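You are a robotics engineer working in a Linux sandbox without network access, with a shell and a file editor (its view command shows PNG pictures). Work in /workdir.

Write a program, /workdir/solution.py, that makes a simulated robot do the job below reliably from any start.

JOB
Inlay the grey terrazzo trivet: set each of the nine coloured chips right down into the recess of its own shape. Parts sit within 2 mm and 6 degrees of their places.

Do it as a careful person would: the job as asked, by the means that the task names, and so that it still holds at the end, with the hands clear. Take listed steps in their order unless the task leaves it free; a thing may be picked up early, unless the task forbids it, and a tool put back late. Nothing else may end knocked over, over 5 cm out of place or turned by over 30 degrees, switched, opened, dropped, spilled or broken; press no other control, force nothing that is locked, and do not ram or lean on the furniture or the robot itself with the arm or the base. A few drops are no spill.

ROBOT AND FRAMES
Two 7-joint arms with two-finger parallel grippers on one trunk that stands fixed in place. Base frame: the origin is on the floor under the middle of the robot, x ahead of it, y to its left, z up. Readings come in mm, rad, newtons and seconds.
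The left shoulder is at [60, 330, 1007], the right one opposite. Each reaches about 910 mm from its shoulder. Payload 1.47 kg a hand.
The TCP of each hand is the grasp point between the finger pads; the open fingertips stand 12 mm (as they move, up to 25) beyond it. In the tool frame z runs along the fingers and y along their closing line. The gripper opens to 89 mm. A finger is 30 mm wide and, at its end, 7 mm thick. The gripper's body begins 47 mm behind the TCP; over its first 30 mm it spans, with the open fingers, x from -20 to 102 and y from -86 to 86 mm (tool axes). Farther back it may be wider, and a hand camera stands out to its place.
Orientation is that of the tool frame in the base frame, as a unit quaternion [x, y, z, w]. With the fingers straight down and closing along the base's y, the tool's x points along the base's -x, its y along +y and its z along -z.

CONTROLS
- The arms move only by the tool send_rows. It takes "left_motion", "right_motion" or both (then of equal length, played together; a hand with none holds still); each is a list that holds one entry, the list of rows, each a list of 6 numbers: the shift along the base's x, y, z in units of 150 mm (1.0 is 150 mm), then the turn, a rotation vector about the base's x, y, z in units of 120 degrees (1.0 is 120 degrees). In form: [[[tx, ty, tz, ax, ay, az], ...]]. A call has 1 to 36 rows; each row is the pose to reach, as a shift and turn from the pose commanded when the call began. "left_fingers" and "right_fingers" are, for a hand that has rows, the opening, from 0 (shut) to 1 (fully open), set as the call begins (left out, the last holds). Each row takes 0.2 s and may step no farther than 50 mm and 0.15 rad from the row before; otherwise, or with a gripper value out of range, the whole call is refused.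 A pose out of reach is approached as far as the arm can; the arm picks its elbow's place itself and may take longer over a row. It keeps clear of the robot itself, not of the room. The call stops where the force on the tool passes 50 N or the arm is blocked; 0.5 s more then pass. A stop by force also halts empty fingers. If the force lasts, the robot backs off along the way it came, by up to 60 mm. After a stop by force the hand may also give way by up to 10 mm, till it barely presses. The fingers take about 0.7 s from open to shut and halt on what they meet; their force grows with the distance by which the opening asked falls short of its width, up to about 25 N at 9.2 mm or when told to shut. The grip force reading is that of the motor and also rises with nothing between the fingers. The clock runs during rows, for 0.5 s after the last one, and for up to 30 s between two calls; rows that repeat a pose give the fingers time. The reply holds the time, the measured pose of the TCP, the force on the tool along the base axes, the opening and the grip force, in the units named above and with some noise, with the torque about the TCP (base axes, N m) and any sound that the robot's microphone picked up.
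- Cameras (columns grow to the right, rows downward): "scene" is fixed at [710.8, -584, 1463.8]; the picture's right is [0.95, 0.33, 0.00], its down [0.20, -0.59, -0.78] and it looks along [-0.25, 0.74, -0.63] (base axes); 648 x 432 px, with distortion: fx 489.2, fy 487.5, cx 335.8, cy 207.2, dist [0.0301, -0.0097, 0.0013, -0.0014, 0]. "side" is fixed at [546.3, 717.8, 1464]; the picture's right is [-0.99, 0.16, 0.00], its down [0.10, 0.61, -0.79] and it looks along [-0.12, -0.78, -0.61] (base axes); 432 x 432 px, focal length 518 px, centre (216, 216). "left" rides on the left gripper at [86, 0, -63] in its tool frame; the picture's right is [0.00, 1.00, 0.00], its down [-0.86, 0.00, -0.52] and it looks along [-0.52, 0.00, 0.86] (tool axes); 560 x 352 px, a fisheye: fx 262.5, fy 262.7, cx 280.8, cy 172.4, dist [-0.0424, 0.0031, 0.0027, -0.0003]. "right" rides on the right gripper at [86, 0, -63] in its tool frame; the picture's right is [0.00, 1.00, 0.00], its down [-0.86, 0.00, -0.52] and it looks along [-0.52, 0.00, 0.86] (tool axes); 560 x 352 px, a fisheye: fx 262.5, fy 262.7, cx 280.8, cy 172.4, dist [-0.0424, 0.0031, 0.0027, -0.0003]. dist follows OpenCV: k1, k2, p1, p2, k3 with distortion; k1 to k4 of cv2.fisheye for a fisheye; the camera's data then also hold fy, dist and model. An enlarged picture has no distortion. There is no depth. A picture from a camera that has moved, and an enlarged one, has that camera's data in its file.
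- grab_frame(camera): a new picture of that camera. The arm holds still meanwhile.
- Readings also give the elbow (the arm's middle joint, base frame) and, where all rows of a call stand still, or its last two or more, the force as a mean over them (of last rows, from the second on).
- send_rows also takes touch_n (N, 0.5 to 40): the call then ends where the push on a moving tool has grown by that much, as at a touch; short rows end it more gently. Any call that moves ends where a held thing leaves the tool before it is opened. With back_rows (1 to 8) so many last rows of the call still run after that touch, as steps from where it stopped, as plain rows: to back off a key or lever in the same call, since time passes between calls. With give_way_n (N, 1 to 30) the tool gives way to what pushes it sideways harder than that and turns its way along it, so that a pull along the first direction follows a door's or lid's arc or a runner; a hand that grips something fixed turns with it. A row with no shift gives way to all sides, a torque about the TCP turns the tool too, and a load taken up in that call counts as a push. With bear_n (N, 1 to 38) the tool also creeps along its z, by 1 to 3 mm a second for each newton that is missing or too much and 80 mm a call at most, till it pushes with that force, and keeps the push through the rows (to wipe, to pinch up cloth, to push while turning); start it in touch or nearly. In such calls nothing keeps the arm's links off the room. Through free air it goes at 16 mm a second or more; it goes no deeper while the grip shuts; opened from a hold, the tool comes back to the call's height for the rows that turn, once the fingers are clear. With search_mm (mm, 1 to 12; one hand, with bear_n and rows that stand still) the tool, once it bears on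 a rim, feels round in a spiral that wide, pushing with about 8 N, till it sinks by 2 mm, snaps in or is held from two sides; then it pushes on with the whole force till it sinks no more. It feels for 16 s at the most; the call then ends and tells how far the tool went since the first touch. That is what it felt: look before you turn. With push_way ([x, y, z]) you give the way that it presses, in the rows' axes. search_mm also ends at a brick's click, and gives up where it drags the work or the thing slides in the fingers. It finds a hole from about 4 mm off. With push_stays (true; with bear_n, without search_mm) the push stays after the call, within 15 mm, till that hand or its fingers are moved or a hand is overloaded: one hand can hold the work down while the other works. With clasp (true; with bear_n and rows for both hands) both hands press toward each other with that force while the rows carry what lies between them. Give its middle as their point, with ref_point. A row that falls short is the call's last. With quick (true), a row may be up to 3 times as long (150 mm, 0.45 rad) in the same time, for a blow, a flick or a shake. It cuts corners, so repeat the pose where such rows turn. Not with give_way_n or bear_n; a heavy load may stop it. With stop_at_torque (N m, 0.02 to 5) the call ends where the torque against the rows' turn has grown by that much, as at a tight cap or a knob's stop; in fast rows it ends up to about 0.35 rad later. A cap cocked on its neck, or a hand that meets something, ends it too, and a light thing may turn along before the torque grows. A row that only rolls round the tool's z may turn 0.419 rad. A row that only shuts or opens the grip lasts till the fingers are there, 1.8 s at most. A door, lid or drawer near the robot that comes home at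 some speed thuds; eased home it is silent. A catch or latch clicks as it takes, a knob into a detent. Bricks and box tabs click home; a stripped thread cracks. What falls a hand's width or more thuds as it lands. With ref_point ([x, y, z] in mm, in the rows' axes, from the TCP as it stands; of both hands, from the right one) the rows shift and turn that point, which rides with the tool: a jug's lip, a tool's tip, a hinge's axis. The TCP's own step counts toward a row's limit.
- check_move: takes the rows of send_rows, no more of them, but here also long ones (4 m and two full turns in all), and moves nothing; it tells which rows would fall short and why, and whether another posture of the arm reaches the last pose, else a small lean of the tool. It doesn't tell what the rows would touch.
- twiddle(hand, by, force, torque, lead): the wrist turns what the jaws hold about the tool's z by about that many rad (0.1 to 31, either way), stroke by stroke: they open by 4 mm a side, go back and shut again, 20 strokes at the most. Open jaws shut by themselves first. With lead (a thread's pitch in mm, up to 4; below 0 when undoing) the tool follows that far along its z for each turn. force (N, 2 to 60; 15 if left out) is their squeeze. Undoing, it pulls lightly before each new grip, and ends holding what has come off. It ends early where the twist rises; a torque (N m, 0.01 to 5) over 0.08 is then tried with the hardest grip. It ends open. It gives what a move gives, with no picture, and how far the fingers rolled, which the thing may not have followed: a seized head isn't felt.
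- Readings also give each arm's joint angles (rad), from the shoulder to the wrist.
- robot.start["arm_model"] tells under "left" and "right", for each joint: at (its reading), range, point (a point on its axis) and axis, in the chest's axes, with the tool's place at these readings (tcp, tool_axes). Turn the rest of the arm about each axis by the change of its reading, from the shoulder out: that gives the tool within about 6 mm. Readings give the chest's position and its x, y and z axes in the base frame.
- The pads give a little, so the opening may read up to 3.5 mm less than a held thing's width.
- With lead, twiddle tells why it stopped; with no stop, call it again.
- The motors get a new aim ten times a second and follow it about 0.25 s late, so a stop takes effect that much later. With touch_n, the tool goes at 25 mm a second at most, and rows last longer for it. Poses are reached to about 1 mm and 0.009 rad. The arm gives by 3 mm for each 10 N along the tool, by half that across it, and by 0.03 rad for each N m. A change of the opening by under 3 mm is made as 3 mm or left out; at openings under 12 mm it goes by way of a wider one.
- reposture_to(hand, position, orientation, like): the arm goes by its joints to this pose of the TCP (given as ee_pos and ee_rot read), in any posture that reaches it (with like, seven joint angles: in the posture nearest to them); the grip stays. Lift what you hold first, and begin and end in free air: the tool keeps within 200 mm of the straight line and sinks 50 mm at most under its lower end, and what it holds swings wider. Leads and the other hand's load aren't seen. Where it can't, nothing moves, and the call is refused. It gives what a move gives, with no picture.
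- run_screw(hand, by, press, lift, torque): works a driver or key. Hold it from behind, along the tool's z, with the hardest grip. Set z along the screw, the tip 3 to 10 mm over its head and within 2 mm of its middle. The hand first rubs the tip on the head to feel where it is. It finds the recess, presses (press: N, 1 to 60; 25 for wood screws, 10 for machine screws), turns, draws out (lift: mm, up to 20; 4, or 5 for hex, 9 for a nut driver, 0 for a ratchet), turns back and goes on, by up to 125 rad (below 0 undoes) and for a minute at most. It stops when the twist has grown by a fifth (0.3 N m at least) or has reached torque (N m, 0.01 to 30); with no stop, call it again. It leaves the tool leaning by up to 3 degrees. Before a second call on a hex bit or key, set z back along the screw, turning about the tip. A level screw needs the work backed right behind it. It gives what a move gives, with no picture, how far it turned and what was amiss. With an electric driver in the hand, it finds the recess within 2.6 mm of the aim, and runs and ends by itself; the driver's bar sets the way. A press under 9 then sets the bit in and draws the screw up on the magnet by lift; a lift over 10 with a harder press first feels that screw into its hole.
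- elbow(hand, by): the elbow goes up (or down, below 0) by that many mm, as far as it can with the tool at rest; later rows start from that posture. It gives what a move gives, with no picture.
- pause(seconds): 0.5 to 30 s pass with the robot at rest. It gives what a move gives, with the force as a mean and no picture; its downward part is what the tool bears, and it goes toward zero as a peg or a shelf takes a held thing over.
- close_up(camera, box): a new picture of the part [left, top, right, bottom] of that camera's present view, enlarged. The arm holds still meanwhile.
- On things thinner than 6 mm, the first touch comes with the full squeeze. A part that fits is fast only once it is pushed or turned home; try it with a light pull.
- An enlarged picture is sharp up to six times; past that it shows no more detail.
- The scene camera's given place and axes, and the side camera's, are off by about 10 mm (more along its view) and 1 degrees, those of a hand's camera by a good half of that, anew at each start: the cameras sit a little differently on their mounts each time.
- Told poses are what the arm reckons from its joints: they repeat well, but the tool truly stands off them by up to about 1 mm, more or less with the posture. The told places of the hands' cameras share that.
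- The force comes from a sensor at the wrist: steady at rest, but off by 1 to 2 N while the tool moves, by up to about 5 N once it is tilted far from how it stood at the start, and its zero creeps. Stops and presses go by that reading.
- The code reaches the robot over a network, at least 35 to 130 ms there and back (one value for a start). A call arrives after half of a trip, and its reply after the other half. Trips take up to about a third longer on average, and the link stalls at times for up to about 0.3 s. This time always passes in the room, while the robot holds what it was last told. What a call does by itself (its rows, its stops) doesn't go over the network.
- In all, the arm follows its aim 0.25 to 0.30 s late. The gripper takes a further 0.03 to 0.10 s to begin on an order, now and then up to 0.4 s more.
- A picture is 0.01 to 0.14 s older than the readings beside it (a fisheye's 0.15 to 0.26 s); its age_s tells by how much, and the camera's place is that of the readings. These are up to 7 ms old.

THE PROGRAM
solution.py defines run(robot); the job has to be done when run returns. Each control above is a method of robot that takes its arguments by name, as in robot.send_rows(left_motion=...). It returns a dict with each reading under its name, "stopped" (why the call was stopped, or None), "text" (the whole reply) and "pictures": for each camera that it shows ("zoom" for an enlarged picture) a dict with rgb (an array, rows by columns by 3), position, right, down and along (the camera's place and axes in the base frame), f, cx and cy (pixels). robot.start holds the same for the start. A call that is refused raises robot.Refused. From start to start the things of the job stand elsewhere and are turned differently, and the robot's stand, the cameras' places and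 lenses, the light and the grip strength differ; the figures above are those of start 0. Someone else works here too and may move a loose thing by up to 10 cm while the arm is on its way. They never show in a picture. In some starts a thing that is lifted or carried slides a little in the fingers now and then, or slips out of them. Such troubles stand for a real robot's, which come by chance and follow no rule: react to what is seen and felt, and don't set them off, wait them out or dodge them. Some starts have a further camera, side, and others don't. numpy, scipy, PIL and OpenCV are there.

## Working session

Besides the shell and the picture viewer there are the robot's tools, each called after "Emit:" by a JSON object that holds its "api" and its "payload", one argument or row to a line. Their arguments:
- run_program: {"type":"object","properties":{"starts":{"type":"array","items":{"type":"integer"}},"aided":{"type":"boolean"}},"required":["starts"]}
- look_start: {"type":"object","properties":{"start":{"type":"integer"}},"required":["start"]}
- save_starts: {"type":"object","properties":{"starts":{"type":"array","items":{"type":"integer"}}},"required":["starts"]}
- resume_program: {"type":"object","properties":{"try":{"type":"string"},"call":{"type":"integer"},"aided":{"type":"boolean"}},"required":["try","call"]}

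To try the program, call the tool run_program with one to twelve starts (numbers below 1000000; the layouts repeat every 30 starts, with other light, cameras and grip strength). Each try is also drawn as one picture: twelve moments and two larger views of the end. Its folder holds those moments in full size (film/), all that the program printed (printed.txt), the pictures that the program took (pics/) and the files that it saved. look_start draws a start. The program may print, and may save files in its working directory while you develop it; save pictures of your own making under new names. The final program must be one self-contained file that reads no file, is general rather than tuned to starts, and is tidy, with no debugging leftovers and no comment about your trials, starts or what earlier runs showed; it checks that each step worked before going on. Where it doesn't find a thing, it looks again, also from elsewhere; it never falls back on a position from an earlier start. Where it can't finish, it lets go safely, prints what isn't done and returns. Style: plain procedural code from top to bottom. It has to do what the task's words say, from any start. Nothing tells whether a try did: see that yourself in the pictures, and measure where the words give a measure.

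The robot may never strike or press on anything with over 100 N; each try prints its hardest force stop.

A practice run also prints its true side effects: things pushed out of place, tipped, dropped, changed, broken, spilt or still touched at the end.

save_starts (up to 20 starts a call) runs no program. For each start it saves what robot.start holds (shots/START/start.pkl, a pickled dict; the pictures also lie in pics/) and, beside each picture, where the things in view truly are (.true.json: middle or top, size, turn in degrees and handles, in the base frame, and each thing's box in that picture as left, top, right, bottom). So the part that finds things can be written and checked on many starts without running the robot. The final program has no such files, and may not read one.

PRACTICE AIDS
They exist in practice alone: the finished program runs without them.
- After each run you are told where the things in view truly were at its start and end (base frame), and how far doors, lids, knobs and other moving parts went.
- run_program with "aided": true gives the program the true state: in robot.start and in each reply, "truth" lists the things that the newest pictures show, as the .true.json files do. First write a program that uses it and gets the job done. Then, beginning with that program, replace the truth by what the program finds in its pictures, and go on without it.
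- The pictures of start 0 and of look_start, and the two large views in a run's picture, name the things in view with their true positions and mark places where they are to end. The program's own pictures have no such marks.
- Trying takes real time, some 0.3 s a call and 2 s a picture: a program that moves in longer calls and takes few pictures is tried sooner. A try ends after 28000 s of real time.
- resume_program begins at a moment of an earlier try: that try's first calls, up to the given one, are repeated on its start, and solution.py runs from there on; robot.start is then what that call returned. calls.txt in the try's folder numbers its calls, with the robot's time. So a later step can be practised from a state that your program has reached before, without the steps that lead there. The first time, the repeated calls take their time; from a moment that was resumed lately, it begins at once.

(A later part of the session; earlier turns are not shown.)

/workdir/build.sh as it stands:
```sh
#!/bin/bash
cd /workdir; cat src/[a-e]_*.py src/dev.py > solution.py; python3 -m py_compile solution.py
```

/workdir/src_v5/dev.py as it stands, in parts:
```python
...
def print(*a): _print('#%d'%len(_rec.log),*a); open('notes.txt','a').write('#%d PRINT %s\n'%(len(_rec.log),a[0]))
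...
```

```bash
cd /workdir && cat src/c_plan.py
```

```text
# ---------------------------------------------------------------- choosing grips

GRIP_DEPTH = 9.0                    # the fingertips' lowest corner under a chip's top
LEANS = np.radians([0, 8, -6, 15, -12, 21, 26, 31, 36])
ROLL_FROM, ROLL_TO = np.radians([-16, 63])   # the farthest leans that clear the table
TIP_TO = np.radians(46)             # tipped this far, every chip falls onto its underside
RELAY_COST = 24                     # costs count in degrees of lean
MOST_MISHAPS = 12                   # after so many, a chip is left alone


def grips_at(tips, width, cost, lean):
    """A grip for each hand, from the fingertips' pose in the chip's frame."""
    tool = tips @ flat_pose(0, 0, -fingertip_length(width))
    return [SimpleNamespace(hand=hand, tips=tips, tool=tool, width=width,
                            cost=cost + np.degrees(max(lean, -1.5 * lean))) for hand in SIDE]


def tips_pose(middle, floor, lean):
    """Leaning fingertips whose middle lies at this x and whose lowest corner at this height."""
    return pose_of([middle, 0, floor + FINGER_HALF * abs(sin(lean))], tool_rotation(0, lean))


def pinches_of(name):
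    """Pinches with one pad on a side, the other on a side or corner: frame, width and cost."""
    outline = OUTLINE[name]
    for normal in sides_of(outline)[0]:
        along = np.array([normal[1], -normal[0]])
        depth, across = outline @ normal, outline @ along
        near, far = across[depth > depth.max() - 0.2], across[depth < depth.min() + 0.2]
        low, high = max(near.min(), far.min()), min(near.max(), far.max())
        centre = (low + high) / 2
        if len(far) == 2:
            centre, cost = np.clip(centre / 2, low + 3, high - 3), 0.3 * max(17 - high + low, 0)
        elif low - high < 6:
            squarely = near.min() + 4 < centre < near.max() - 4
            cost = (12 if squarely else 36 + low - high) + 0.5 * abs(centre)
        else:
            continue
        middle = centre * along + (depth.max() + depth.min()) / 2 * normal
        for flip in (0, np.pi)[:3 - len(far)]:
            yield flat_pose(*middle, 0, atan2(along[1], along[0]) + flip), np.ptp(depth), cost


@cache
def upright_grips(name):
    """The grips that hold an upright chip squarely enough to set it in."""
    return [grip for (frame, width, cost), lean in product(pinches_of(name), LEANS)
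            for grip in grips_at(frame @ tips_pose(-17 * sin(lean), -GRIP_DEPTH, lean),
                                 width, cost, lean)]


def rough_grips_at(name, tips, cost, lean):
    """Grips on whatever part of the chip lies between the pads, costed by how well they hold."""
    points = place(np.linalg.inv(tips), skin_of(name))
    between = points[(abs(points[:, 0]) < FINGER_HALF) & (points[:, 2] < 0)]
    if len(between) < 100:
        return []
    low, high = between[:, 1].min(), between[:, 1].max()
    one, other = (between[abs(between[:, 1] - y) < 0.7][:, ::2] for y in (low, high))
    gaps = np.maximum(one.min(0) - other.max(0), other.min(0) - one.max(0))
    skew = np.degrees(np.linalg.norm(np.maximum(gaps + 2, 0)) / (high - low))
    # A wedge that only meets the very ends of the pads would be squeezed out.
    deep, shallow = sorted((one[:, 1].min(), other[:, 1].min()))
    cost += 4 * max(9 + shallow, 0) + 15 * max(7 + deep, 0)
    cost += 1.5 * skew + 0.5 * abs(place(np.linalg.inv(tips), CENTRE)[0]) + 0.3 * (high - low)
    return grips_at(tips @ flat_pose(0, (low + high) / 2, 0), high - low, cost, lean)


def rough_grips(name, pose):
    """Grips from above for a chip that lies anyhow."""
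    centre, top = place(pose, CENTRE), place(pose, chip_corners(name))[:, 2].max()
    ways = np.vstack([at_height(sides_of(OUTLINE[name])[0], 0), [0, 0, 1]]) @ pose[:3, :3].T
    grips = []
    for way, flip, lean, depth, shift in product(
            ways[abs(ways[:, 2]) < 0.72], (-0.5, 0.5), LEANS[[0, 3, 7]],
            (4.5, 7, 10, 14, 19), (0, -7, 7)):
        frame = flat_pose(*centre[:2], 0, atan2(way[1], way[0]) + flip * np.pi)
        tips = frame @ tips_pose(shift - 17 * sin(lean), top - depth, lean)
        grips += rough_grips_at(name, np.linalg.inv(pose) @ tips, 40 * abs(way[2]), lean)
    return grips


@cache
def rolling_grips(name):
    """Grips to roll an upside-down chip onto a side or, less surely, onto a corner.

    The pads end just before the part that will come down.
    """
    outline, grips = OUTLINE[name], []
    for side, turn, floor in product(range(len(outline)), (0, -0.5, 0.5), (3, 7)):
        pose = flat_pose(0, 0, 0, turn * np.pi) @ rolled(name, side, 0)
        back = place(pose, chip_corners(name))[:, 0].max()
        tips = tips_pose(back - 1 - FINGER_HALF * cos(ROLL_FROM), floor, ROLL_FROM)
        length = np.linalg.norm(outline[side] - outline[(side + 1) % len(outline)])
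        cost = 30 if turn else 2 * max(26 - length, 0)
        grips += rough_grips_at(name, np.linalg.inv(pose) @ tips, cost, ROLL_FROM)
    return grips


@cache
def tipping_grips(name, side):
    """Grips on the two faces of a chip that stands on this side, high enough to tip it over."""
    pose, grips = rolled(name, side, np.pi / 2), []
    top = place(pose, chip_corners(name))[:, 2].max()
    for flip, depth, shift in product((-0.5, 0.5), (7.5, 11, 15), (0, -7, 7)):
        if top - depth > 14:
            tips = flat_pose(0, shift, 0, flip * np.pi) @ tips_pose(0, top - depth, 0)
            grips += rough_grips_at(name, np.linalg.inv(pose) @ tips, 0, 0)
    return grips


def pressing_grips(pose):
    """The closed fingertips on the middle of a flat chip's upper face."""
    top = np.linalg.inv(pose) @ flat_pose(*place(pose, CENTRE) - CENTRE)
    return [grip for yaw, lean in product(np.radians(np.arange(0, 360, 30)), LEANS)
            for grip in grips_at(top @ flat_pose(0, 0, 0, yaw)
                                 @ tips_pose(-11 * np.sign(lean), 0, lean), 0, 0, lean)]


def obstacles(job, name, point):
    """Points on the trivet and on the other chips, near this point."""
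    ticks = np.linspace(-TRIVET_HALF, TRIVET_HALF, 65)
    parts = [place(job.trivet, np.dstack(np.meshgrid(ticks, ticks)).reshape(-1, 2))]
    parts += [place(pose, skin_of(other)) for other, pose in job.chips.items()
              if other != name and apart(pose[:2, 3], point) < 130]
    points = np.vstack(parts)
    return points[np.linalg.norm(points[:, :2] - point[:2], axis=1) < 100]


def room_at(job, name, point):
    """The level distance from a point to the nearest other part, where that is near at all."""
    return np.linalg.norm(obstacles(job, name, point)[:, :2] - point[:2], axis=1).min(initial=40)


def fingers_fit(job, grip, pose, near, gap):
    """Tells whether both fingers, with this gap between them and the chip, clear all else."""
    tips = pose @ grip.tips
    floor = tips[2, 3] - FINGER_HALF * abs(tips[2, 0])
    x, y, z = place(np.linalg.inv(tips), near[near[:, 2] > floor - 1]).T
    outer = grip.width / 2 + gap + FINGER_THICK + 3 + np.clip(-1.2 * (z + 16), 0, 45)
    hit = (abs(x) < FINGER_HALF + 3) & (abs(y) < outer) & (z < 1.5)
    return floor > table_height(job) + 2 and not hit.any()


def usable(job, name, pose, grips):
    """Those of the grips that can be made and left with the chip at this pose."""
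    near = obstacles(job, name, pose[:3, 3])
    for grip in grips:
        tool = pose @ grip.tool
        if (can_reach(grip.hand, tool[:3, 3] + [0, 0, 25], *tool_angles(tool))
                and fingers_fit(job, grip, pose, near, 3.5)):
            yield grip


def ranked(job, name, grips):
    """Copies of the grips, the best first; those like one that has failed cost more."""
    grips = [SimpleNamespace(**vars(grip)) for grip in grips]
    for grip, (tips, penalty) in product(grips, job.failed[name]):
        if tips[:3, 1] @ grip.tips[:3, 1] > 0.95:
            grip.cost += penalty * (2 if abs(tips - grip.tips).max() < 2 else 1)
    return sorted(grips, key=lambda grip: grip.cost)


def free_spots(job, name):
    """The best points of the table with room for this chip, each with its cost."""
    spots = [(np.r_[spot, table_height(job)], cost) for spot, cost in job.spots
             if room_at(job, name, spot) > 33]
    return sorted(spots, key=lambda spot: spot[1])[:12]


def new_step(name, grip, target, cost, ending):
    """A step ends with the chip set "in", set "down", tipped "over" or slid "clear"."""
    return SimpleNamespace(name=name, grip=grip, target=target, cost=cost, ending=ending)


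def is_blocked(job, name):
    """Tells whether another loose chip lies at this one's recess."""
    return any(apart(pose[:2, 3], seat_pose(job, name)[:2, 3]) < 52
               for other, pose in job.chips.items() if other != name and other not in job.seated)


def inlay_steps(job, name):
    if is_blocked(job, name):
        return
    seat = seat_pose(job, name)
    for turn in (0, np.pi) if name in HALF_TURN_FITS else (0,):
        target = seat @ flat_pose(0, 0, 0, turn)
        for grip in usable(job, name, target, ranked(job, name, upright_grips(name))):
            yield new_step(name, grip, target, grip.cost, "in")


def rolling_steps(job, name):
    for spot, cost in free_spots(job, name):
        for grip in ranked(job, name, rolling_grips(name)):
            if spot[1] * SIDE[grip.hand] > 0:
                tool = pose_of(spot, tool_rotation(yaw_at_turn(grip.hand, spot, np.pi), ROLL_TO))
                target = resting(name, tool @ np.linalg.inv(grip.tool), spot)
                if any(usable(job, name, target, [grip])):
                    yield new_step(name, grip, target, grip.cost / 2 + cost, "down")


def tipping_steps(job, name, side):
    """The chip is tipped toward the shoulder, and so stood a little beyond its spot."""
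    for spot, cost in free_spots(job, name):
        hand = "left" if spot[1] > 0 else "right"
        yaw = bearing(hand, spot) + np.pi
        target = flat_pose(*spot, yaw) @ flat_pose(-15, 0, 0) @ rolled(name, side, np.pi / 2)
        tipped, near = tipping(name, target, TIP_TO) @ target, obstacles(job, name, spot)
        for grip in usable(job, name, target, ranked(job, name, tipping_grips(name, side))):
            if grip.hand == hand and fingers_fit(job, grip, tipped, near, 3.5):
                yield new_step(name, grip, target, grip.cost / 2 + cost, "over")


def sliding_steps(job, name):
    """Steps that slide a hemmed-in chip to more room, but never toward the bench's edge."""
    pose = job.chips[name]
    grips = list(usable(job, name, pose, ranked(job, name, pressing_grips(pose))))
    for way in np.radians(np.arange(0, 360, 15)):
        target = flat_pose(20 * cos(way), 20 * sin(way), 0) @ pose
        gain = room_at(job, name, target[:3, 3]) - room_at(job, name, pose[:3, 3])
        if gain > 8 and target[0, 3] > min(pose[0, 3] - 1, job.strip[0] + 50):
            for grip in islice(usable(job, name, target, grips), 1):
                yield new_step(name, grip, target, 2 * RELAY_COST + grip.cost / 2 - gain, "clear")


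def finishing_steps(job, name, face):
    """The steps, best first, that set an upright chip in, or turn a tumbled one onward."""
    if face == UPRIGHT:
        steps = inlay_steps(job, name)
    elif face == UPSIDE_DOWN:
        steps = rolling_steps(job, name)
    else:
        steps = tipping_steps(job, name, face - FIRST_SIDE)
    return sorted(steps, key=lambda step: step.cost)


def first_possible(job, name, pose, steps):
    """The first of the steps whose grip can be made with the chip at this pose."""
    grip = next(usable(job, name, pose, [step.grip for step in steps]), None)
    return next((step for step in steps if step.grip is grip), None)


def relay_steps(job, name, finishes):
    """The steps that take a chip to a free spot, costed with the finishing step from there."""
    pose = job.chips[name]
    face, tilt, level = lie_of(name, pose)
    askew = tilt > 0.01 or lowest(name, pose) > table_height(job) + 1
    square = upright_grips(name) if tilt < 0.01 and face == UPRIGHT else []
    fetches = list(usable(job, name, pose, ranked(job, name, square)))
    if not fetches:
        fetches = list(usable(job, name, pose, ranked(job, name, rough_grips(name, pose))))
        if not askew and (face == UPRIGHT or face == UPSIDE_DOWN and not fetches):
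            yield from sliding_steps(job, name)
    for (spot, cost), yaw in product(free_spots(job, name), np.radians(np.arange(0, 360, 15))):
        turn = flat_pose(0, 0, 0, yaw)
        target, settled = resting(name, turn @ pose, spot), resting(name, turn @ level, spot)
        fetch = next(usable(job, name, target, fetches[:60]), None)
        finish = fetch and first_possible(job, name, settled, finishes)
        if finish or fetch and askew:
            cost += RELAY_COST + 0.4 * fetch.cost + apart(pose[:2, 3], spot) / 60
            yield new_step(name, fetch, target, cost + (finish.cost if finish else 100), "down")


def plan_chip(job, name, relay):
    """The cheapest next step for a chip: a finishing one or, as a relay, one to a free spot."""
    pose = job.chips[name]
    face, tilt, _ = lie_of(name, pose)
    finishes = finishing_steps(job, name, face)
    # The hand lies low and far out when it grips to roll, so that is done at a free spot only.
    at_spot = any(apart(place(pose, CENTRE), spot) < 8 for spot, _ in job.spots)
    ready = tilt < 0.01 and (face != UPSIDE_DOWN or at_spot)
    direct = ready and first_possible(job, name, pose, finishes)
    steps = [direct] if direct else []
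    if relay and not (direct and direct.cost <= RELAY_COST):
        steps += relay_steps(job, name, finishes)
    return min(steps, key=lambda step: step.cost, default=None)


def next_step(job):
    """Chips that lie astray come first, then those that go straight in, then the rest.

    The black chip is the hardest to find again, so it goes in while the trivet is still bare.
    """
    loose = [name for name in job.chips
             if name not in job.seated and len(job.failed[name]) < MOST_MISHAPS]
    astray = [name for name in loose if not lies_ready(job, name, job.chips[name])]
    black = [name for name in loose if name == "black"]
    for names, relay in ((astray, True), (black, False), (loose, False), (loose, True)):
        steps = [step for step in (plan_chip(job, name, relay) for name in names)
                 if step and (relay or step.cost <= RELAY_COST)]
        if steps:
            return min(steps, key=lambda one: one.cost + RELAY_COST * (one.grip.hand != job.hand))
    return None


def note_spots(job):
    """The table is bare between the chips on either side of the trivet; the middle is safest."""
    for side in SIDE.values():
        points = np.array([place(pose, CENTRE)[:2] for pose in job.chips.values()
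                           if (pose[1, 3] - job.trivet[1, 3]) * side > 0]).reshape(-1, 2)
        for point, share in product(points, (0.1, 0.5, 0.9)):
            spot = points.mean(0) + share * (point - points.mean(0))
            if all(apart(spot, other) > 18 for other, _ in job.spots):
                job.spots.append((spot, apart(spot, points.mean(0)) / 10))
```

```bash
cd /workdir && cat src/d_work.py; cat t30.py; cat t29.py
```

```text
# ---------------------------------------------------------------- handling a chip

def tool_for(pose, held):
    """TCP position, yaw and lean that put a chip, held like this, at the pose."""
    yaw, lean = tool_angles(pose @ np.linalg.inv(held))
    foot = tool_rotation(yaw, lean).apply(place(held, 2 * CENTRE))
    return place(pose, 2 * CENTRE) - foot, yaw, lean


def lower(job, arm, pose, held, height, step, touch):
    """Bring the chip's place in the hand toward a height over the pose, till something is felt.

    The arm's present miss is allowed for.  Gives the height that was reached.
    """
    position, yaw, lean = tool_for(pose, held)
    miss = (place(tool_pose(arm) @ held, CENTRE)
            - place(pose_of(arm.aim, arm.aim_rotation) @ held, CENTRE))
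    move(job, arm, position + [0, 0, height] - miss, yaw, lean, step, touch_n=touch)
    note('  lower', height, show(np.linalg.inv(pose) @ tool_pose(arm) @ held), arm.push)
    return (place(tool_pose(arm) @ held, CENTRE) - place(pose, CENTRE))[2]


def look_at_chip(job, arm, name):
    return with_heights(job, look(job, arm, square_about(place(job.chips[name], CENTRE), 45)), name)


def hover(job, arm, name, held, opening):
    """Bring the hand over a chip, and measure its pose anew from there."""
    pose = job.chips[name]
    travel(job, arm, *tool_for(pose, held), opening=opening)
    fit = fit_lying(look_at_chip(job, arm, name), name, pose)
    note(' hover', show(np.linalg.inv(pose) @ fit.pose), fit.agreement, fit.length)
    if fit.agreement < (0.7 if lies_ready(job, name, pose) else 0.5):
        raise Trouble(f"the {name} chip is not where it was")
    job.chips[name] = fit.pose
    return fit.pose


def pick(job, arm, name, grip):
    """Grip a chip, and measure how it lies in the fingers."""
    pose, held = job.chips[name], np.linalg.inv(grip.tool)
    gap = 6 if fingers_fit(job, grip, pose, obstacles(job, name, pose[:3, 3]), 6) else 3.5
    pose = hover(job, arm, name, held, grip.width + 2 * gap)
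    lower(job, arm, pose, held, 14, 5, 5)
    if not any(lower(job, arm, pose, held, 0, 2.5, 4) < 2 for _ in range(2)):
        raise Trouble(f"the fingers met something beside the {name} chip")
    set_fingers(job, arm, grip.width - 7)
    view = look_at_chip(job, arm, name)
    # The pads centre the chip and turn it square; along them it lies where the picture shows it.
    tips = view.tool @ held @ grip.tips
    jaws = flat_pose(*tips[:3, 3], tool_angles(tips)[0])
    pinched = view.tool @ held
    pinched = flat_pose(*pinched[:2, 3], pose[2, 3], tool_angles(tips)[0]
                        - tool_angles(pose @ grip.tips)[0]) @ flat_pose(*-pose[:3, 3]) @ pose
    spread = [3, 0.12, 0.05, 0.001, 0.001, 0.005]
    fit = fit_chip([view], name, pinched, spread, (3, 2, 1.2, 1.2), jaws)
    note(' grip', arm.opening - grip.width, show(np.linalg.inv(pose) @ fit.pose), fit.agreement, fit.length, fit.swell)
    square = abs(arm.opening - grip.width) < 1.5 and fit.agreement > 0.5
    if not square and (lies_ready(job, name, pose) or not -5.5 < arm.opening - grip.width < 5):
        raise Trouble(f"the {name} chip does not lie right in the fingers")
    arm.load = SimpleNamespace(name=name, source=pose, width=grip.width,
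                               pose=np.linalg.inv(view.tool) @ (fit.pose if square else pinched))
    forget(job, name)
    job.tamped.discard(name)


def release(job, arm, room):
    """Open the fingers by this much more, and lift them clear."""
    arm.load = None
    set_fingers(job, arm, arm.opening + room)
    rise(job, arm)


def find_recess(job, arm, target):
    """Hold the chip beside its recess and measure both; gives the pose to bring it to."""
    load = arm.load
    position, yaw, lean = tool_for(target, load.pose)
    # The chip stays well over the trivet, where a slip would not send it tumbling off the bench.
    for shift in np.outer((38, 28, 18), [cos(yaw), sin(yaw), 0]):
        if not beside_trivet(job, target[:3, 3] + shift, -14):
            break
    travel(job, arm, position + shift, yaw, lean)
    chip = place(tool_pose(arm) @ load.pose, 1.2 * chip_corners(load.name))
    view = look(job, arm, np.vstack([square_about(place(target, 2 * CENTRE), 40), chip]))
    expected, spread = view.tool @ load.pose, [0.05, 0.05, 3, 0.001, 0.001, 0.001]
    fit = fit_chip([view], load.name, expected, spread, (5, 3, 2, 1.2, 1.2))
    note(' held', arm.opening - load.width, show(np.linalg.inv(expected) @ fit.pose), fit.agreement, fit.length, fit.swell)
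    if fit.agreement > 0.7 and expected[2, 3] - fit.pose[2, 3] > 0.9:   # it has slid down
        load.pose = np.linalg.inv(view.tool) @ fit.pose
    cover(view.hidden, chip_pixels(view, load.name, view.tool @ load.pose, 1.5))
    spread = [3, 3, 0.1, 0.001, 0.001, 0.01]
    fit = fit_trivet(job, view, job.trivet, spread, (4, 2.5, 1.5, 1.2, 1.2), load.name)
    note(' recess', round(np.linalg.norm(shift)), show(np.linalg.inv(job.trivet @ recess_pose(load.name)) @ fit.pose @ recess_pose(load.name)), fit.agreement, fit.length, fit.swell)
    if fit.agreement < 0.5 or fit.length < 40:
        raise Trouble(f"the {load.name} chip's recess is not where it was")
    return fit.pose @ np.linalg.inv(job.trivet) @ target


def press_home(job, arm, seat, held):
    """Lower a chip, or the fingertips on it, with a light push; gives how high it stays."""
    travel(job, arm, *tool_for(seat, held))
    rest = arm.push
    for goal, step, touch in ((13, 5, 5), (8, 2, 4), (-2.5, 1, 8), (-2.5, 1, 8), (-2.5, 1, 8)):
        height = lower(job, arm, seat, held, goal, step, touch)
        if height < 1.2 or arm.push - rest > 10:
            break
    return height


def tamp(job, name):
    """Press on a chip at its recess with the closed fingertips, and feel if it is right down."""
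    arm = nearer_arm(job, job.chips[name][:3, 3])
    seat = seat_pose(job, name)
    point, yaw = seat[:3, 3], yaw_at_turn(arm.hand, seat[:3, 3], np.pi)
    lean = next((lean for lean in LEANS if can_reach(arm.hand, point + [0, 0, 40], yaw, lean)), 0.6)
    tool = (flat_pose(*point, yaw) @ tips_pose(-11 * np.sign(lean), 0, lean)
            @ flat_pose(0, 0, -fingertip_length(0)))
    held = np.linalg.inv(tool) @ seat
    job.tamped.add(name)
    travel(job, arm, *tool_for(seat, held), opening=0)
    height = press_home(job, arm, seat, held)
    note('TAMP', name, height, np.degrees(lean))
    if height > 2.2 or looks_empty(job, look_from(job, arm, point, 200, 50), name):
        raise Trouble(f"the {name} chip is not right down")
    mark_seated(job, name)


def set_in(job, arm, name, target):
    """Set the held chip into its recess; where feel and sight leave a doubt, tamp it."""
    for _ in range(2):
        seat = find_recess(job, arm, target)
        height = press_home(job, arm, seat, arm.load.pose)
        if height < RECESS_DEPTH - 2:
            break
    if height > RECESS_DEPTH + 2:
        raise Trouble(f"something lies in the way of the {name} chip")
    job.chips[name] = seat
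    release(job, arm, 7)
    if height < 1.5 and looks_seated(look_at_chip(job, arm, name), name, seat):
        mark_seated(job, name)
    else:
        tamp(job, name)


def touch_down(job, arm, target):
    """Carry the chip to a pose, and lower it till it touches."""
    load = arm.load
    travel(job, arm, *tool_for(target, load.pose))
    rest = arm.push
    for goal, step, touch in ((9, 5, 5), (-3, 1, 3), (-3, 1, 3), (-8, 1, 3)):
        height = lower(job, arm, target, load.pose, goal, step, touch)
        if height < 1 and goal > -8 and lies_ready(job, load.name, target) or arm.push - rest > 2.5:
            break


def set_down(job, arm, target):
    load = arm.load
    touch_down(job, arm, target)
    job.chips[load.name] = target
    across = place(load.pose, chip_corners(load.name))[:, 1]
    release(job, arm, 2 * abs(across).max() - arm.opening + 7)


def tip_over(job, arm, target):
    """Stand the chip on the table, tip it past its balance, and draw the fingers off it."""
    name = arm.load.name
    touch_down(job, arm, target)
    tools = [flat_pose(0, 0, 1.5) @ tipping(name, target, angle) @ tool_pose(arm)
             for angle in np.linspace(0, TIP_TO, 10)]
    send(job, arm, [(tool[:3, 3], Rotation.from_matrix(tool[:3, :3])) for tool in tools],
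         touch_n=10)
    arm.load, job.chips[name] = None, tipping(name, target, np.pi / 2) @ target
    set_fingers(job, arm, arm.opening + 4)
    send(job, arm, [(arm.aim + arm.aim_rotation.apply([0, 0, -back]), arm.aim_rotation)
                    for back in (3, 6, 9, 12, 16, 20, 30, 40)])
    move(job, arm, arm.aim + [0, 0, 20])


def slide(job, arm, name, grip, target):
    """Press on a chip with the closed fingertips, and draw it over the table."""
    held = np.linalg.inv(grip.tool)
    pose = hover(job, arm, name, held, 50)
    set_fingers(job, arm, 0)
    if abs(press_home(job, arm, pose, held)) > 2:
        raise Trouble(f"the {name} chip was not felt under the fingertips")
    move(job, arm, arm.aim + target[:3, 3] - pose[:3, 3], step=2, bear_n=5, push_way=[0, 0, -1])
    aim_at_readings(arm)
    rise(job, arm)
    forget(job, name)
    if not study(job, name, target[:3, 3]) or apart(job.chips[name][:2, 3], pose[:2, 3]) < 7:
        raise Trouble(f"the {name} chip did not slide")


def do_step(job, step):
    """Bring a chip to the step's target, and make sure where it has got to."""
    name, arm = step.name, job.arms[step.grip.hand]
    level = arm.top - job.trivet[2, 3]
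    take_arm(job, arm.hand)
    target = flat_pose(0, 0, level) @ step.target
    note(name, arm.hand, step.ending, step.cost, np.degrees(tool_angles(job.chips[name] @ step.grip.tool)), show(target))
    if step.ending == "clear":
        slide(job, arm, name, step.grip, target)
        return
    pick(job, arm, name, step.grip)
    if step.ending == "in":
        set_in(job, arm, name, target)
        return
    if step.ending == "over":
        tip_over(job, arm, target)
    else:
        set_down(job, arm, target)
    if not lies_ready(job, name, target) or name in job.doubted:
        forget(job, name)
        if not study(job, name, job.last_seen[name]):
            raise Trouble(f"the {name} chip is not where it was put")


def let_go(job):
    """Put back what a hand still holds, and lift the fingers clear."""
    arm = job.arms[job.hand]
    with suppress(Trouble):
        if arm.load:
            set_down(job, arm, arm.load.source)
    if not arm.load and not arm.parked and job.trivet is not None:
        release(job, arm, 10)


# ---------------------------------------------------------------- the job

def prepare(job):
    """Find the trivet, calibrate both cameras on it, and find the chips."""
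    for arm in job.arms.values():
        park(job, arm)
    find_trivet(job)
    job.strip = job.trivet[0, 3] + STRIP
    for hand in ("right", "left"):
        for _ in range(3):
            if calibrate(job, take_arm(job, hand)):
                break
            find_trivet(job)
        else:
            raise Trouble(f"the {hand} camera could not be calibrated")
        note('cal', change_of(np.linalg.inv(MOUNT) @ job.arms[hand].mount), show(job.trivet))
        survey(job, job.trivet[:3, 3] + [20, 215 * SIDE[hand], 0], 330, 150)
    find_chips(job)
    note_spots(job)


def take_stock(job):
    """Look anew at the trivet, at the chips in it, and at all others."""
    for name in set(job.chips) - job.seated:
        forget(job, name)
    find_trivet(job)
    view = look_from(job, job.arms[job.hand], job.trivet[:3, 3], 270, 105)
    for name in sorted(job.seated):
        mark_seated(job, name)
        if looks_empty(job, view, name):
            forget(job, name)
    find_chips(job)


def work_on(job):
    """Take steps till there is none left or one goes wrong; tells whether there was one."""
    before = job.steps_left
    while job.steps_left > 0:
        near = [name for name, pose in job.chips.items() if name not in job.seated | job.tamped
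                and is_near(name, pose, seat_pose(job, name), 4, 0.2) and not is_blocked(job, name)]
        step = None if near else next_step(job)
        if not near and step is None:
            break
        job.steps_left -= 1
        name = step.name if step else near[0]
        try:
            if step:
                do_step(job, step)
            else:
                tamp(job, name)
        except Trouble as trouble:
            print(f"Looking again: {trouble}.")
            job.doubted.add(name)
            if step:   # a slip may be mere chance, so it counts less against the grip
                job.failed[name].append((step.grip.tips, 5 if isinstance(trouble, Slip) else 20))
            let_go(job)
            break
    return job.steps_left < before


def run(robot):
    job = SimpleNamespace(
        robot=robot, arms={hand: new_arm(robot.start, hand) for hand in SIDE}, hand="right",
        trivet=None, chips={}, seated=set(), last_seen={}, doubted=set(), tamped=set(),
        failed={name: [] for name in OUTLINE}, strip=None, spots=[], steps_left=80)
    try:
        prepare(job)
        work_on(job)
        take_stock(job)
        while work_on(job):
            take_stock(job)
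    except (Trouble, robot.Refused) as trouble:
        print(f"Giving up: {trouble}.")
        let_go(job)
    for arm in job.arms.values():
        park(job, arm)
    left = [name for name in OUTLINE if name not in job.seated]
    print("Not set in: " + ", ".join(left) + "." if left else "All nine chips are set in.")
from off import *
import sys
ims=[]
for n in sys.argv[1:]:
    o=pickle.load(open(f'st/{n}.pkl','rb')); name=o['name']; vs=views_of(o); job=vs[0].job
    for v in vs: S.with_heights(job,v,name)
    p=S.match_anyhow(job,vs,name,o['point']); print(n,None if p is None else (show(p),S.lowest(name,p)-job.trivet[2,3]+14))
    for w in vs:
        e=[] if p is None else S.fit_chip([w],name,p,S.NUDGED,(1.5,1.2,1.2),glare=name=='black').edges
        w.rgb=np.uint8(255*(w.rgb/255)**.7); ims.append(cv2.resize(draw(w,e),(400,400),interpolation=cv2.INTER_AREA))
save('a',tile(ims,3))
from off import *
import sys,os
for fn in sorted(glob.glob('st/*.pkl'))[int(sys.argv[1])::2]:
    g='sg'+fn[2:]
    if os.path.exists(g):
        R=pickle.load(open(g,'rb'))['fits']
        if not R or not .36<R[0]['ag']<.72: continue
    o=pickle.load(open(fn,'rb')); name=o['name']; vs=views_of(o); job=vs[0].job; out=[]
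    S.note=lambda *a:out.append(a)
    S.match_anyhow(job,[S.with_heights(job,v,name) for v in vs],name,o['point'])
    print('%.2f %.2f %.2f'%(out[-1][2]+out[-1][3],*out[-1][2:]),fn[3:-4],flush=True)
```

```bash
cd /workdir && cp solution.py solution_safe.py && ./build.sh && cat off.py | head -60 && ls st | wc -l && timeout 500 python3 t30.py black_020_start10_0602
```

```text
import pickle, glob, types, numpy as np, cv2
from types import SimpleNamespace as NS
from lib import save, tile, truth
def code(*names):
    m=types.ModuleType('s'); m.note=lambda *a:None; m.show=lambda p:0
    for n in names or sorted(glob.glob('/workdir/src/[a-e]_*.py')): exec(compile(open(n).read(),n,'exec'),m.__dict__)
    return m
S=code()
def show(p): return np.r_[p[:3,3],np.degrees(S.Rotation.from_matrix(p[:3,:3]).as_euler('ZYX'))].round(2).tolist()
class Run:
    def __init__(s,n,st='*'):
        s.dir=n if isinstance(n,str) else glob.glob(f'/workdir/runs/{n:03d}_start{st}')[0]; s.start,s.log,s.looks=pickle.load(open(s.dir+'/log.pkl','rb'))
        s.no=int(s.dir.split('start')[-1].split('_')[0])
    def view(s,L):
        if isinstance(L,int): L=[l for l in s.looks if l['call']==L][0]
        r=s.log[L['call']-1][2]
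        arm=NS(**L['arm'],lens=s.start['pictures'][L['arm']['hand']])
        job=NS(robot=NS(close_up=lambda **k:r),trivet=L['trivet'],seated=L['seated'],chips=L['chips'])
        v=S.look(job,arm,L['points']); v.rgb=r['pictures']['zoom']['rgb']; v.job=job; v.arm=arm; v.L=L
        return v
def draw(v,edges,pose=None,im=None,scale=1):
    im=(v.rgb if im is None else im)
    if im.ndim==2: im=np.dstack([np.uint8(np.clip((im-im.min())/(np.ptp(im)+1e-9)*255,0,255))]*3)
    im=cv2.resize(im,None,fx=scale,fy=scale).copy()
    for e in edges:
        ag=getattr(e,'agrees',e.seen)
        for p,a,sn in zip(e.pixels,ag,e.seen):
            if sn: cv2.circle(im,tuple(int(x) for x in np.round(((p+.5)*scale-.5)*8)),12,(0,255,0) if a else (255,0,255),-1,shift=3)
    return im
def views_of(o):
    vs=[]
    for L,r,lens in o['views']:
        arm=NS(**L['arm'],lens=lens); job=NS(robot=NS(close_up=lambda **k:r),trivet=L['trivet'],seated=L['seated'],chips=L['chips'])
        v=S.look(job,arm,L['points']); v.rgb=r['pictures']['zoom']['rgb']; v.job=job; v.arm=arm; vs.append(v)
    return [vs[1],vs[0],vs[2]]
475
black_020_start10_0602 None
```

```bash
cd /workdir && cat t23.py; ls runs | tail -30
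```

```text
from off import *
import sys
O=code(*sorted(glob.glob('/workdir/src_v5/[a-e]_*.py')))
res={}
for d in sorted(sum((glob.glob(g) for g in sys.argv[1:]),[])):
    R=Run(d)
    for L in R.looks:
        by=L['by'][1] if L['by'][0]=='look_at_chip' else L['by'][0]
        if by not in('hover','pick','set_in'): continue
        name=L['step'].name; pose=L['chips'][name]; v=R.view(L); S.note_heights(v.job,v,name)
        if by=='pick':
            grip=L['step'].grip; held=np.linalg.inv(grip.tool); tips=v.tool@held@grip.tips; jaws=S.flat_pose(*tips[:3,3],S.tool_angles(tips)[0]); p=v.tool@held
            pose=S.flat_pose(*p[:2,3],pose[2,3],S.tool_angles(tips)[0]-S.tool_angles(pose@grip.tips)[0])@S.flat_pose(*-pose[:3,3])@pose
            a,b=[M.fit_chip([v],name,pose,[3,.12,.05,.001,.001,.005],(3,2,1.2,1.2),jaws) for M in (O,S)]
        else: a,b=O.fit_lying(v,name,pose),S.fit_lying(v,name,pose)
        o=lambda f:np.array(show(np.linalg.inv(pose)@f.pose))[[0,1,3]]
        res.setdefault(by+(name=='black')*' black',[]).append([a.agreement,b.agreement])
        if a.agreement!=b.agreement and b.agreement>.35 or 0.3<b.agreement<0.65: print(d[5:],L['call'],by,name,round(a.agreement,2),a.length,o(a),'->',round(b.agreement,2),b.length,o(b),flush=True)
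for k,r in res.items(): print(k,len(r),np.mean(r,0).round(2))
019_start7
019_start8
020_start10
020_start13
020_start15
020_start16
020_start17
020_start18
020_start19
020_start7
021_start1
021_start10
021_start11
021_start14
021_start17
021_start18
021_start19
021_start6
022_start120
022_start122
022_start123
022_start124
022_start125
022_start127
022_start128
022_start129
022_start132
022_start133
022_start135
022_start139
```

```bash
cd /workdir && (timeout 550 python3 t29.py 0 > /tmp/t29_0.txt 2>&1 & timeout 550 python3 t29.py 1 > /tmp/t29_1.txt 2>&1; wait); cat /tmp/t29_?.txt | sort -n | awk '{printf "%s  |  ", $0; if (NR%2==0) print ""}' | head -80
```

```text
0.00 0.00 0.00 black_020_start10_0602  |  0.00 0.00 0.00 black_020_start10_0949  |  
0.00 0.00 0.00 black_020_start17_0129  |  0.00 0.00 0.00 black_020_start17_0642  |  
0.00 0.00 0.00 black_020_start17_0671  |  0.00 0.00 0.00 black_020_start17_1108  |  
0.00 0.00 0.00 black_020_start17_1466  |  0.00 0.00 0.00 black_021_start17_0079  |  
0.00 0.00 0.00 black_021_start18_0072  |  0.00 0.00 0.00 black_021_start6_0073  |  
0.00 0.00 0.00 black_022_start123_0063  |  0.00 0.00 0.00 blue_022_start132_0173  |  
0.00 0.00 0.00 green_012_start2_0271  |  0.00 0.00 0.00 green_021_start11_0173  |  
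0.00 0.00 0.00 orange_022_start122_0175  |  0.00 0.00 0.00 pink_021_start11_0071  |  
0.00 0.00 0.00 pink_021_start11_0131  |  0.00 0.00 0.00 yellow_021_start18_0140  |  
0.32 0.32 0.00 green_021_start1_0209  |  0.37 0.37 0.00 black_012_start2_0626  |  
0.37 0.37 0.00 orange_017_start5_0245  |  0.37 0.37 0.00 orange_017_start5_0259  |  
0.38 0.38 0.00 black_021_start17_0072  |  0.77 0.40 0.37 orange_017_start5_0252  |  
0.87 0.42 0.45 black_020_start18_0286  |  0.87 0.44 0.43 black_020_start17_0510  |  
0.88 0.45 0.43 black_020_start10_0559  |  0.89 0.50 0.39 black_021_start17_0087  |  
0.92 0.44 0.49 black_021_start1_0106  |  1.22 0.64 0.58 pink_015_start66_0300  |  
1.26 0.60 0.66 yellow_017_start63_0442  |  1.26 0.63 0.62 black_013_start5_0151  |  
1.28 0.67 0.61 blue_013_start5_0274  |  1.30 0.60 0.69 pink_018_start109_0080  |  
1.31 0.67 0.64 pink_021_start14_0077  |  1.31 0.68 0.62 pink_015_start66_0259  |  
1.32 0.67 0.65 black_021_start1_0155  |  1.32 0.68 0.63 black_021_start1_0113  |  
1.33 0.67 0.67 black_020_start13_0418  |  1.34 0.65 0.69 pink_013_start9_0292  |  
1.35 0.53 0.83 black_021_start19_0433  |  1.35 0.69 0.66 pink_017_start32_0362  |  
1.36 0.64 0.72 black_021_start18_0079  |  1.38 0.66 0.73 teal_019_start0_0380  |  
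1.39 0.64 0.75 yellow_021_start18_0147  |  1.39 0.73 0.66 black_021_start1_0075  |  
1.40 0.71 0.69 pink_021_start11_0078  |  1.41 0.66 0.75 purple_017_start41_0254  |  
1.42 0.65 0.78 pink_021_start11_0107  |  1.42 0.70 0.73 teal_020_start19_0383  |  
1.44 0.67 0.77 pink_020_start16_0070  |  1.44 0.70 0.75 black_017_start41_0064  |  
1.45 0.76 0.69 black_021_start10_0068  |  1.45 0.76 0.69 black_021_start6_0080  |  
1.46 0.68 0.77 pink_017_start9_0112  |  1.48 0.75 0.72 black_021_start17_0094  |  
1.50 0.54 0.96 yellow_018_start102_0151  |  1.50 0.61 0.89 yellow_020_start17_0790  |  
1.50 0.69 0.81 green_013_start4_0985  |  1.50 0.71 0.78 black_020_start10_0550  |  
1.51 0.66 0.85 pink_020_start17_0357  |  1.51 0.75 0.76 purple_021_start19_0166  |  
1.52 0.61 0.92 red_013_start9_0408  |  1.52 0.70 0.83 black_021_start19_0076  |  
1.54 0.62 0.92 teal_021_start6_0134  |  1.54 0.66 0.89 pink_021_start11_0138  |  
1.54 0.68 0.86 red_013_start5_0111  |  1.54 0.70 0.84 blue_015_start66_0121  |  
1.57 0.70 0.86 purple_020_start7_0361  |  1.57 0.71 0.86 green_018_start105_0088  |  
1.58 0.71 0.88 teal_017_start9_0250  |  1.58 0.78 0.80 red_021_start11_0388  |  
1.58 0.80 0.78 orange_021_start19_0223  |  1.59 0.81 0.78 blue_021_start19_0110  |  
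1.59 0.83 0.77 green_021_start11_0330  |  1.60 0.68 0.92 yellow_021_start19_0326  |  
1.62 0.77 0.84 green_021_start6_0201  |  1.62 0.81 0.81 yellow_021_start18_0192  |  
1.63 0.79 0.84 green_022_start139_0127  |  1.64 0.76 0.88 blue_020_start19_0251  |  
1.65 0.84 0.81 orange_021_start18_0255  |  1.66 0.90 0.76 orange_021_start10_0116  |  
1.67 0.83 0.84 green_021_start14_0250  |  1.67 0.84 0.83 red_021_start10_0165  |  
1.68 0.90 0.79 green_021_start11_0291  |  1.69 0.75 0.94 red_021_start10_0331  |  
1.69 0.86 0.84 red_021_start11_0467  |  1.70 0.86 0.84 teal_021_start10_0295  |  
1.70 0.89 0.81 blue_021_start17_0144  |  1.70 0.90 0.80 orange_021_start19_0357  |  
1.72 0.84 0.87 red_021_start1_0250  |  1.72 0.88 0.84 teal_022_start129_0058  |  
1.74 0.89 0.85 green_021_start1_0216  |  1.74 0.91 0.82 green_021_start11_0180  |  
1.75 0.86 0.90 black_022_start123_0070  |  1.77 0.89 0.88 green_021_start17_0209  |  
1.79 0.89 0.90 black_021_start14_0137  |  1.79 0.89 0.90 green_021_start14_0302  |  
1.79 0.89 0.90 yellow_021_start18_0215  |  1.79 0.90 0.88 orange_021_start14_0130  |  
1.79 0.93 0.86 orange_021_start14_0162  |  1.79 0.94 0.85 orange_022_start122_0153  |  
1.80 0.89 0.91 green_021_start17_0297  |  1.81 0.92 0.89 purple_022_start127_0192  |  
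1.84 0.93 0.92 blue_022_start132_0180  |  1.85 0.89 0.96 pink_022_start132_0068  |  
1.85 0.95 0.91 orange_022_start122_0182  |  1.85 0.96 0.89 yellow_021_start18_0167  |  
1.86 0.94 0.93 orange_022_start127_0136  |  1.88 0.94 0.94 green_021_start6_0322  |  
1.89 0.97 0.92 red_021_start1_0404  |  1.91 0.99 0.92 orange_022_start122_0056  |  
1.92 0.96 0.96 blue_022_start127_0106  |  1.94 0.97 0.96 red_021_start6_0127  |  
```

```bash
cd /workdir && python3 - <<'E'
import pickle,glob
for l in open('/tmp/t29_0.txt').read().splitlines()+open('/tmp/t29_1.txt').read().splitlines():
    s,b,c,n=l.split()
    if float(s)<1.06:
        o=pickle.load(open(f'st/{n}.pkl','rb'))
        print(l,{k:v for k,v in o.items() if k not in('views','point','name')})
E
grep -h -B1 STUDY runs/021_start11/printed.txt runs/021_start18/printed.txt runs/022_start132/printed.txt runs/022_start122/printed.txt | cut -c1-160 | head -120
```

```text
0.00 0.00 0.00 black_020_start10_0949 {'run': '020_start10', 'call': 949, 'old': [706.42, 35.83, 869.98, 109.56, 1.47, 59.06], 'rest': '5 30.97 1.3 0.27 132.0'}
0.00 0.00 0.00 black_020_start17_0129 {'run': '020_start17', 'call': 129, 'old': [895.2, -80.11, 862.97, -0.79, -22.16, 123.9], 'rest': '5 39.76 -5.83 0.47 78.0'}
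0.00 0.00 0.00 black_020_start17_0642 {'run': '020_start17', 'call': 642, 'old': [737.64, -128.67, 873.18, 163.47, 0.25, -35.06], 'rest': '0 35.06 3.43 0.26 128.0'}
0.00 0.00 0.00 black_020_start17_1108 {'run': '020_start17', 'call': 1108, 'old': [897.68, -73.93, 886.46, 160.91, 16.26, -139.56], 'rest': '1 43.06 23.73 0.31 70.0'}
0.00 0.00 0.00 black_020_start17_1466 {'run': '020_start17', 'call': 1466, 'old': [712.19, 43.56, 853.02, -175.96, 6.92, -164.88], 'rest': '1 16.6 -1.95 0.28 134.0'}
0.00 0.00 0.00 black_021_start17_0079 {'run': '021_start17', 'call': 79, 'old': [0.0, 0.0, 0.0, 0.0, 0.0, 0.0], 'rest': '0 0 0 0.0 0'}
0.92 0.44 0.49 black_021_start1_0106 {'run': '021_start1', 'call': 106, 'old': [0.0, 0.0, 0.0, 0.0, 0.0, 0.0], 'rest': '0 0 0 0.0 0'}
0.00 0.00 0.00 blue_022_start132_0173 {'run': '022_start132', 'call': 173, 'old': [0.0, 0.0, 0.0, 0.0, 0.0, 0.0], 'rest': '0 0 0 0.0 0'}
0.00 0.00 0.00 green_012_start2_0271 {'run': '012_start2', 'call': 271, 'old': [612.89, -120.1, 873.16, -55.79, -88.63, 61.79], 'rest': '5 25.17 -1.74 0.22 98.0'}
0.37 0.37 0.00 orange_017_start5_0245 {'run': '017_start5', 'call': 245, 'old': [824.74, -61.68, 870.42, -89.93, 0.72, 88.32], 'rest': '2 1.82 2.8 0.36 174.0'}
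0.37 0.37 0.00 orange_017_start5_0259 {'run': '017_start5', 'call': 259, 'old': [824.2, -41.97, 869.7, -90.36, 0.23, 89.97], 'rest': '2 0.23 2.3 0.4 194.0'}
0.00 0.00 0.00 pink_021_start11_0071 {'run': '021_start11', 'call': 71, 'old': [0.0, 0.0, 0.0, 0.0, 0.0, 0.0], 'rest': '0 0 0 0.0 0'}
0.37 0.37 0.00 black_012_start2_0626 {'run': '012_start2', 'call': 626, 'old': [873.77, -370.46, 874.67, 0.11, 1.51, 120.6], 'rest': '5 30.64 13.82 0.37 156.0'}
0.88 0.45 0.43 black_020_start10_0559 {'run': '020_start10', 'call': 559, 'old': [547.38, 35.49, 852.07, 11.06, -1.88, -157.28], 'rest': '1 22.8 -2.63 0.27 132.0'}
0.00 0.00 0.00 black_020_start10_0602 {'run': '020_start10', 'call': 602, 'old': [521.53, 184.14, 855.43, -120.2, -5.13, -90.26], 'rest': '3 5.13 -6.98 0.16 78.0'}
0.87 0.44 0.43 black_020_start17_0510 {'run': '020_start17', 'call': 510, 'old': [631.05, -53.52, 884.09, 26.11, -78.14, -70.74], 'rest': '4 7.05 13.71 0.29 140.0'}
0.00 0.00 0.00 black_020_start17_0671 {'run': '020_start17', 'call': 671, 'old': [766.1, -140.98, 846.68, -179.54, 2.84, 178.4], 'rest': '1 3.26 -2.66 0.26 124.0'}
0.87 0.42 0.45 black_020_start18_0286 {'run': '020_start18', 'call': 286, 'old': [538.67, 62.77, 857.83, 9.98, -0.38, -128.1], 'rest': '3 38.1 -1.88 0.33 158.0'}
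0.38 0.38 0.00 black_021_start17_0072 {'run': '021_start17', 'call': 72, 'old': [0.0, 0.0, 0.0, 0.0, 0.0, 0.0], 'rest': '0 0 0 0.0 0'}
0.89 0.50 0.39 black_021_start17_0087 {'run': '021_start17', 'call': 87, 'old': [0.0, 0.0, 0.0, 0.0, 0.0, 0.0], 'rest': '0 0 0 0.0 0'}
0.00 0.00 0.00 black_021_start18_0072 {'run': '021_start18', 'call': 72, 'old': [0.0, 0.0, 0.0, 0.0, 0.0, 0.0], 'rest': '0 0 0 0.0 0'}
0.00 0.00 0.00 black_021_start6_0073 {'run': '021_start6', 'call': 73, 'old': [0.0, 0.0, 0.0, 0.0, 0.0, 0.0], 'rest': '0 0 0 0.0 0'}
0.00 0.00 0.00 black_022_start123_0063 {'run': '022_start123', 'call': 63, 'old': [0.0, 0.0, 0.0, 0.0, 0.0, 0.0], 'rest': '0 0 0 0.0 0'}
0.00 0.00 0.00 green_021_start11_0173 {'run': '021_start11', 'call': 173, 'old': [0.0, 0.0, 0.0, 0.0, 0.0, 0.0], 'rest': '0 0 0 0.0 0'}
0.32 0.32 0.00 green_021_start1_0209 {'run': '021_start1', 'call': 209, 'old': [0.0, 0.0, 0.0, 0.0, 0.0, 0.0], 'rest': '0 0 0 0.0 0'}
0.77 0.40 0.37 orange_017_start5_0252 {'run': '017_start5', 'call': 252, 'old': [774.62, -128.25, 865.15, -24.14, -79.36, -75.71], 'rest': '6 10.64 -9.47 0.27 144.0'}
0.00 0.00 0.00 orange_022_start122_0175 {'run': '022_start122', 'call': 175, 'old': [0.0, 0.0, 0.0, 0.0, 0.0, 0.0], 'rest': '0 0 0 0.0 0'}
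0.00 0.00 0.00 pink_021_start11_0131 {'run': '021_start11', 'call': 131, 'old': [0.0, 0.0, 0.0, 0.0, 0.0, 0.0], 'rest': '0 0 0 0.0 0'}
0.00 0.00 0.00 yellow_021_start18_0140 {'run': '021_start18', 'call': 140, 'old': [0.0, 0.0, 0.0, 0.0, 0.0, 0.0], 'rest': '0 0 0 0.0 0'}
```

```bash
cd /workdir && sed -i 's/S.note_heights(v.job,v,name)/S.with_heights(v.job,v,name)/' t23.py && (timeout 550 python3 t23.py 'runs/022_start12[0-4]' 'runs/021_start1[0-4]' > /tmp/a.txt 2>&1 & timeout 550 python3 t23.py 'runs/022_start13*' 'runs/021_start1[7-9]' > /tmp/b.txt 2>&1; wait); cat /tmp/a.txt /tmp/b.txt
```

```text
021_start11 112 hover pink 0.31 42.0 [ 2.11  0.61 11.33] -> 0.31 42.0 [ 2.11  0.61 11.33]
hover black 11 [0.82 0.82]
pick black 10 [0.84 0.84]
set_in black 7 [0.81 0.81]
hover 77 [0.96 0.96]
pick 72 [0.98 0.98]
set_in 55 [0.93 0.93]
021_start18 153 pick yellow 0.54 54.0 [-0.06  0.31 -0.34] -> 0.54 54.0 [-0.06  0.31 -0.34]
hover black 13 [0.88 0.88]
pick black 13 [0.86 0.86]
set_in black 7 [0.84 0.84]
hover 73 [0.97 0.97]
pick 70 [0.97 0.97]
set_in 55 [0.93 0.93]
```

```bash
cd /workdir && rm -rf src_v6 && cp -r src src_v6 && ./final.sh && grep -n "note(\|show(\|swell\|truth\|pickle\|open(" solution.py; md5sum solution.py; df -h /workdir | tail -1
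```

```text
unused top: []
undefined: set() lines 1657
603:    unknown takes up the swell that blur gives to all edges alike.  The result holds the pose,
8190caa57c856c7f4a4416da42618beb  solution.py
/dev/vda        252G   19G   63G  23% /
```

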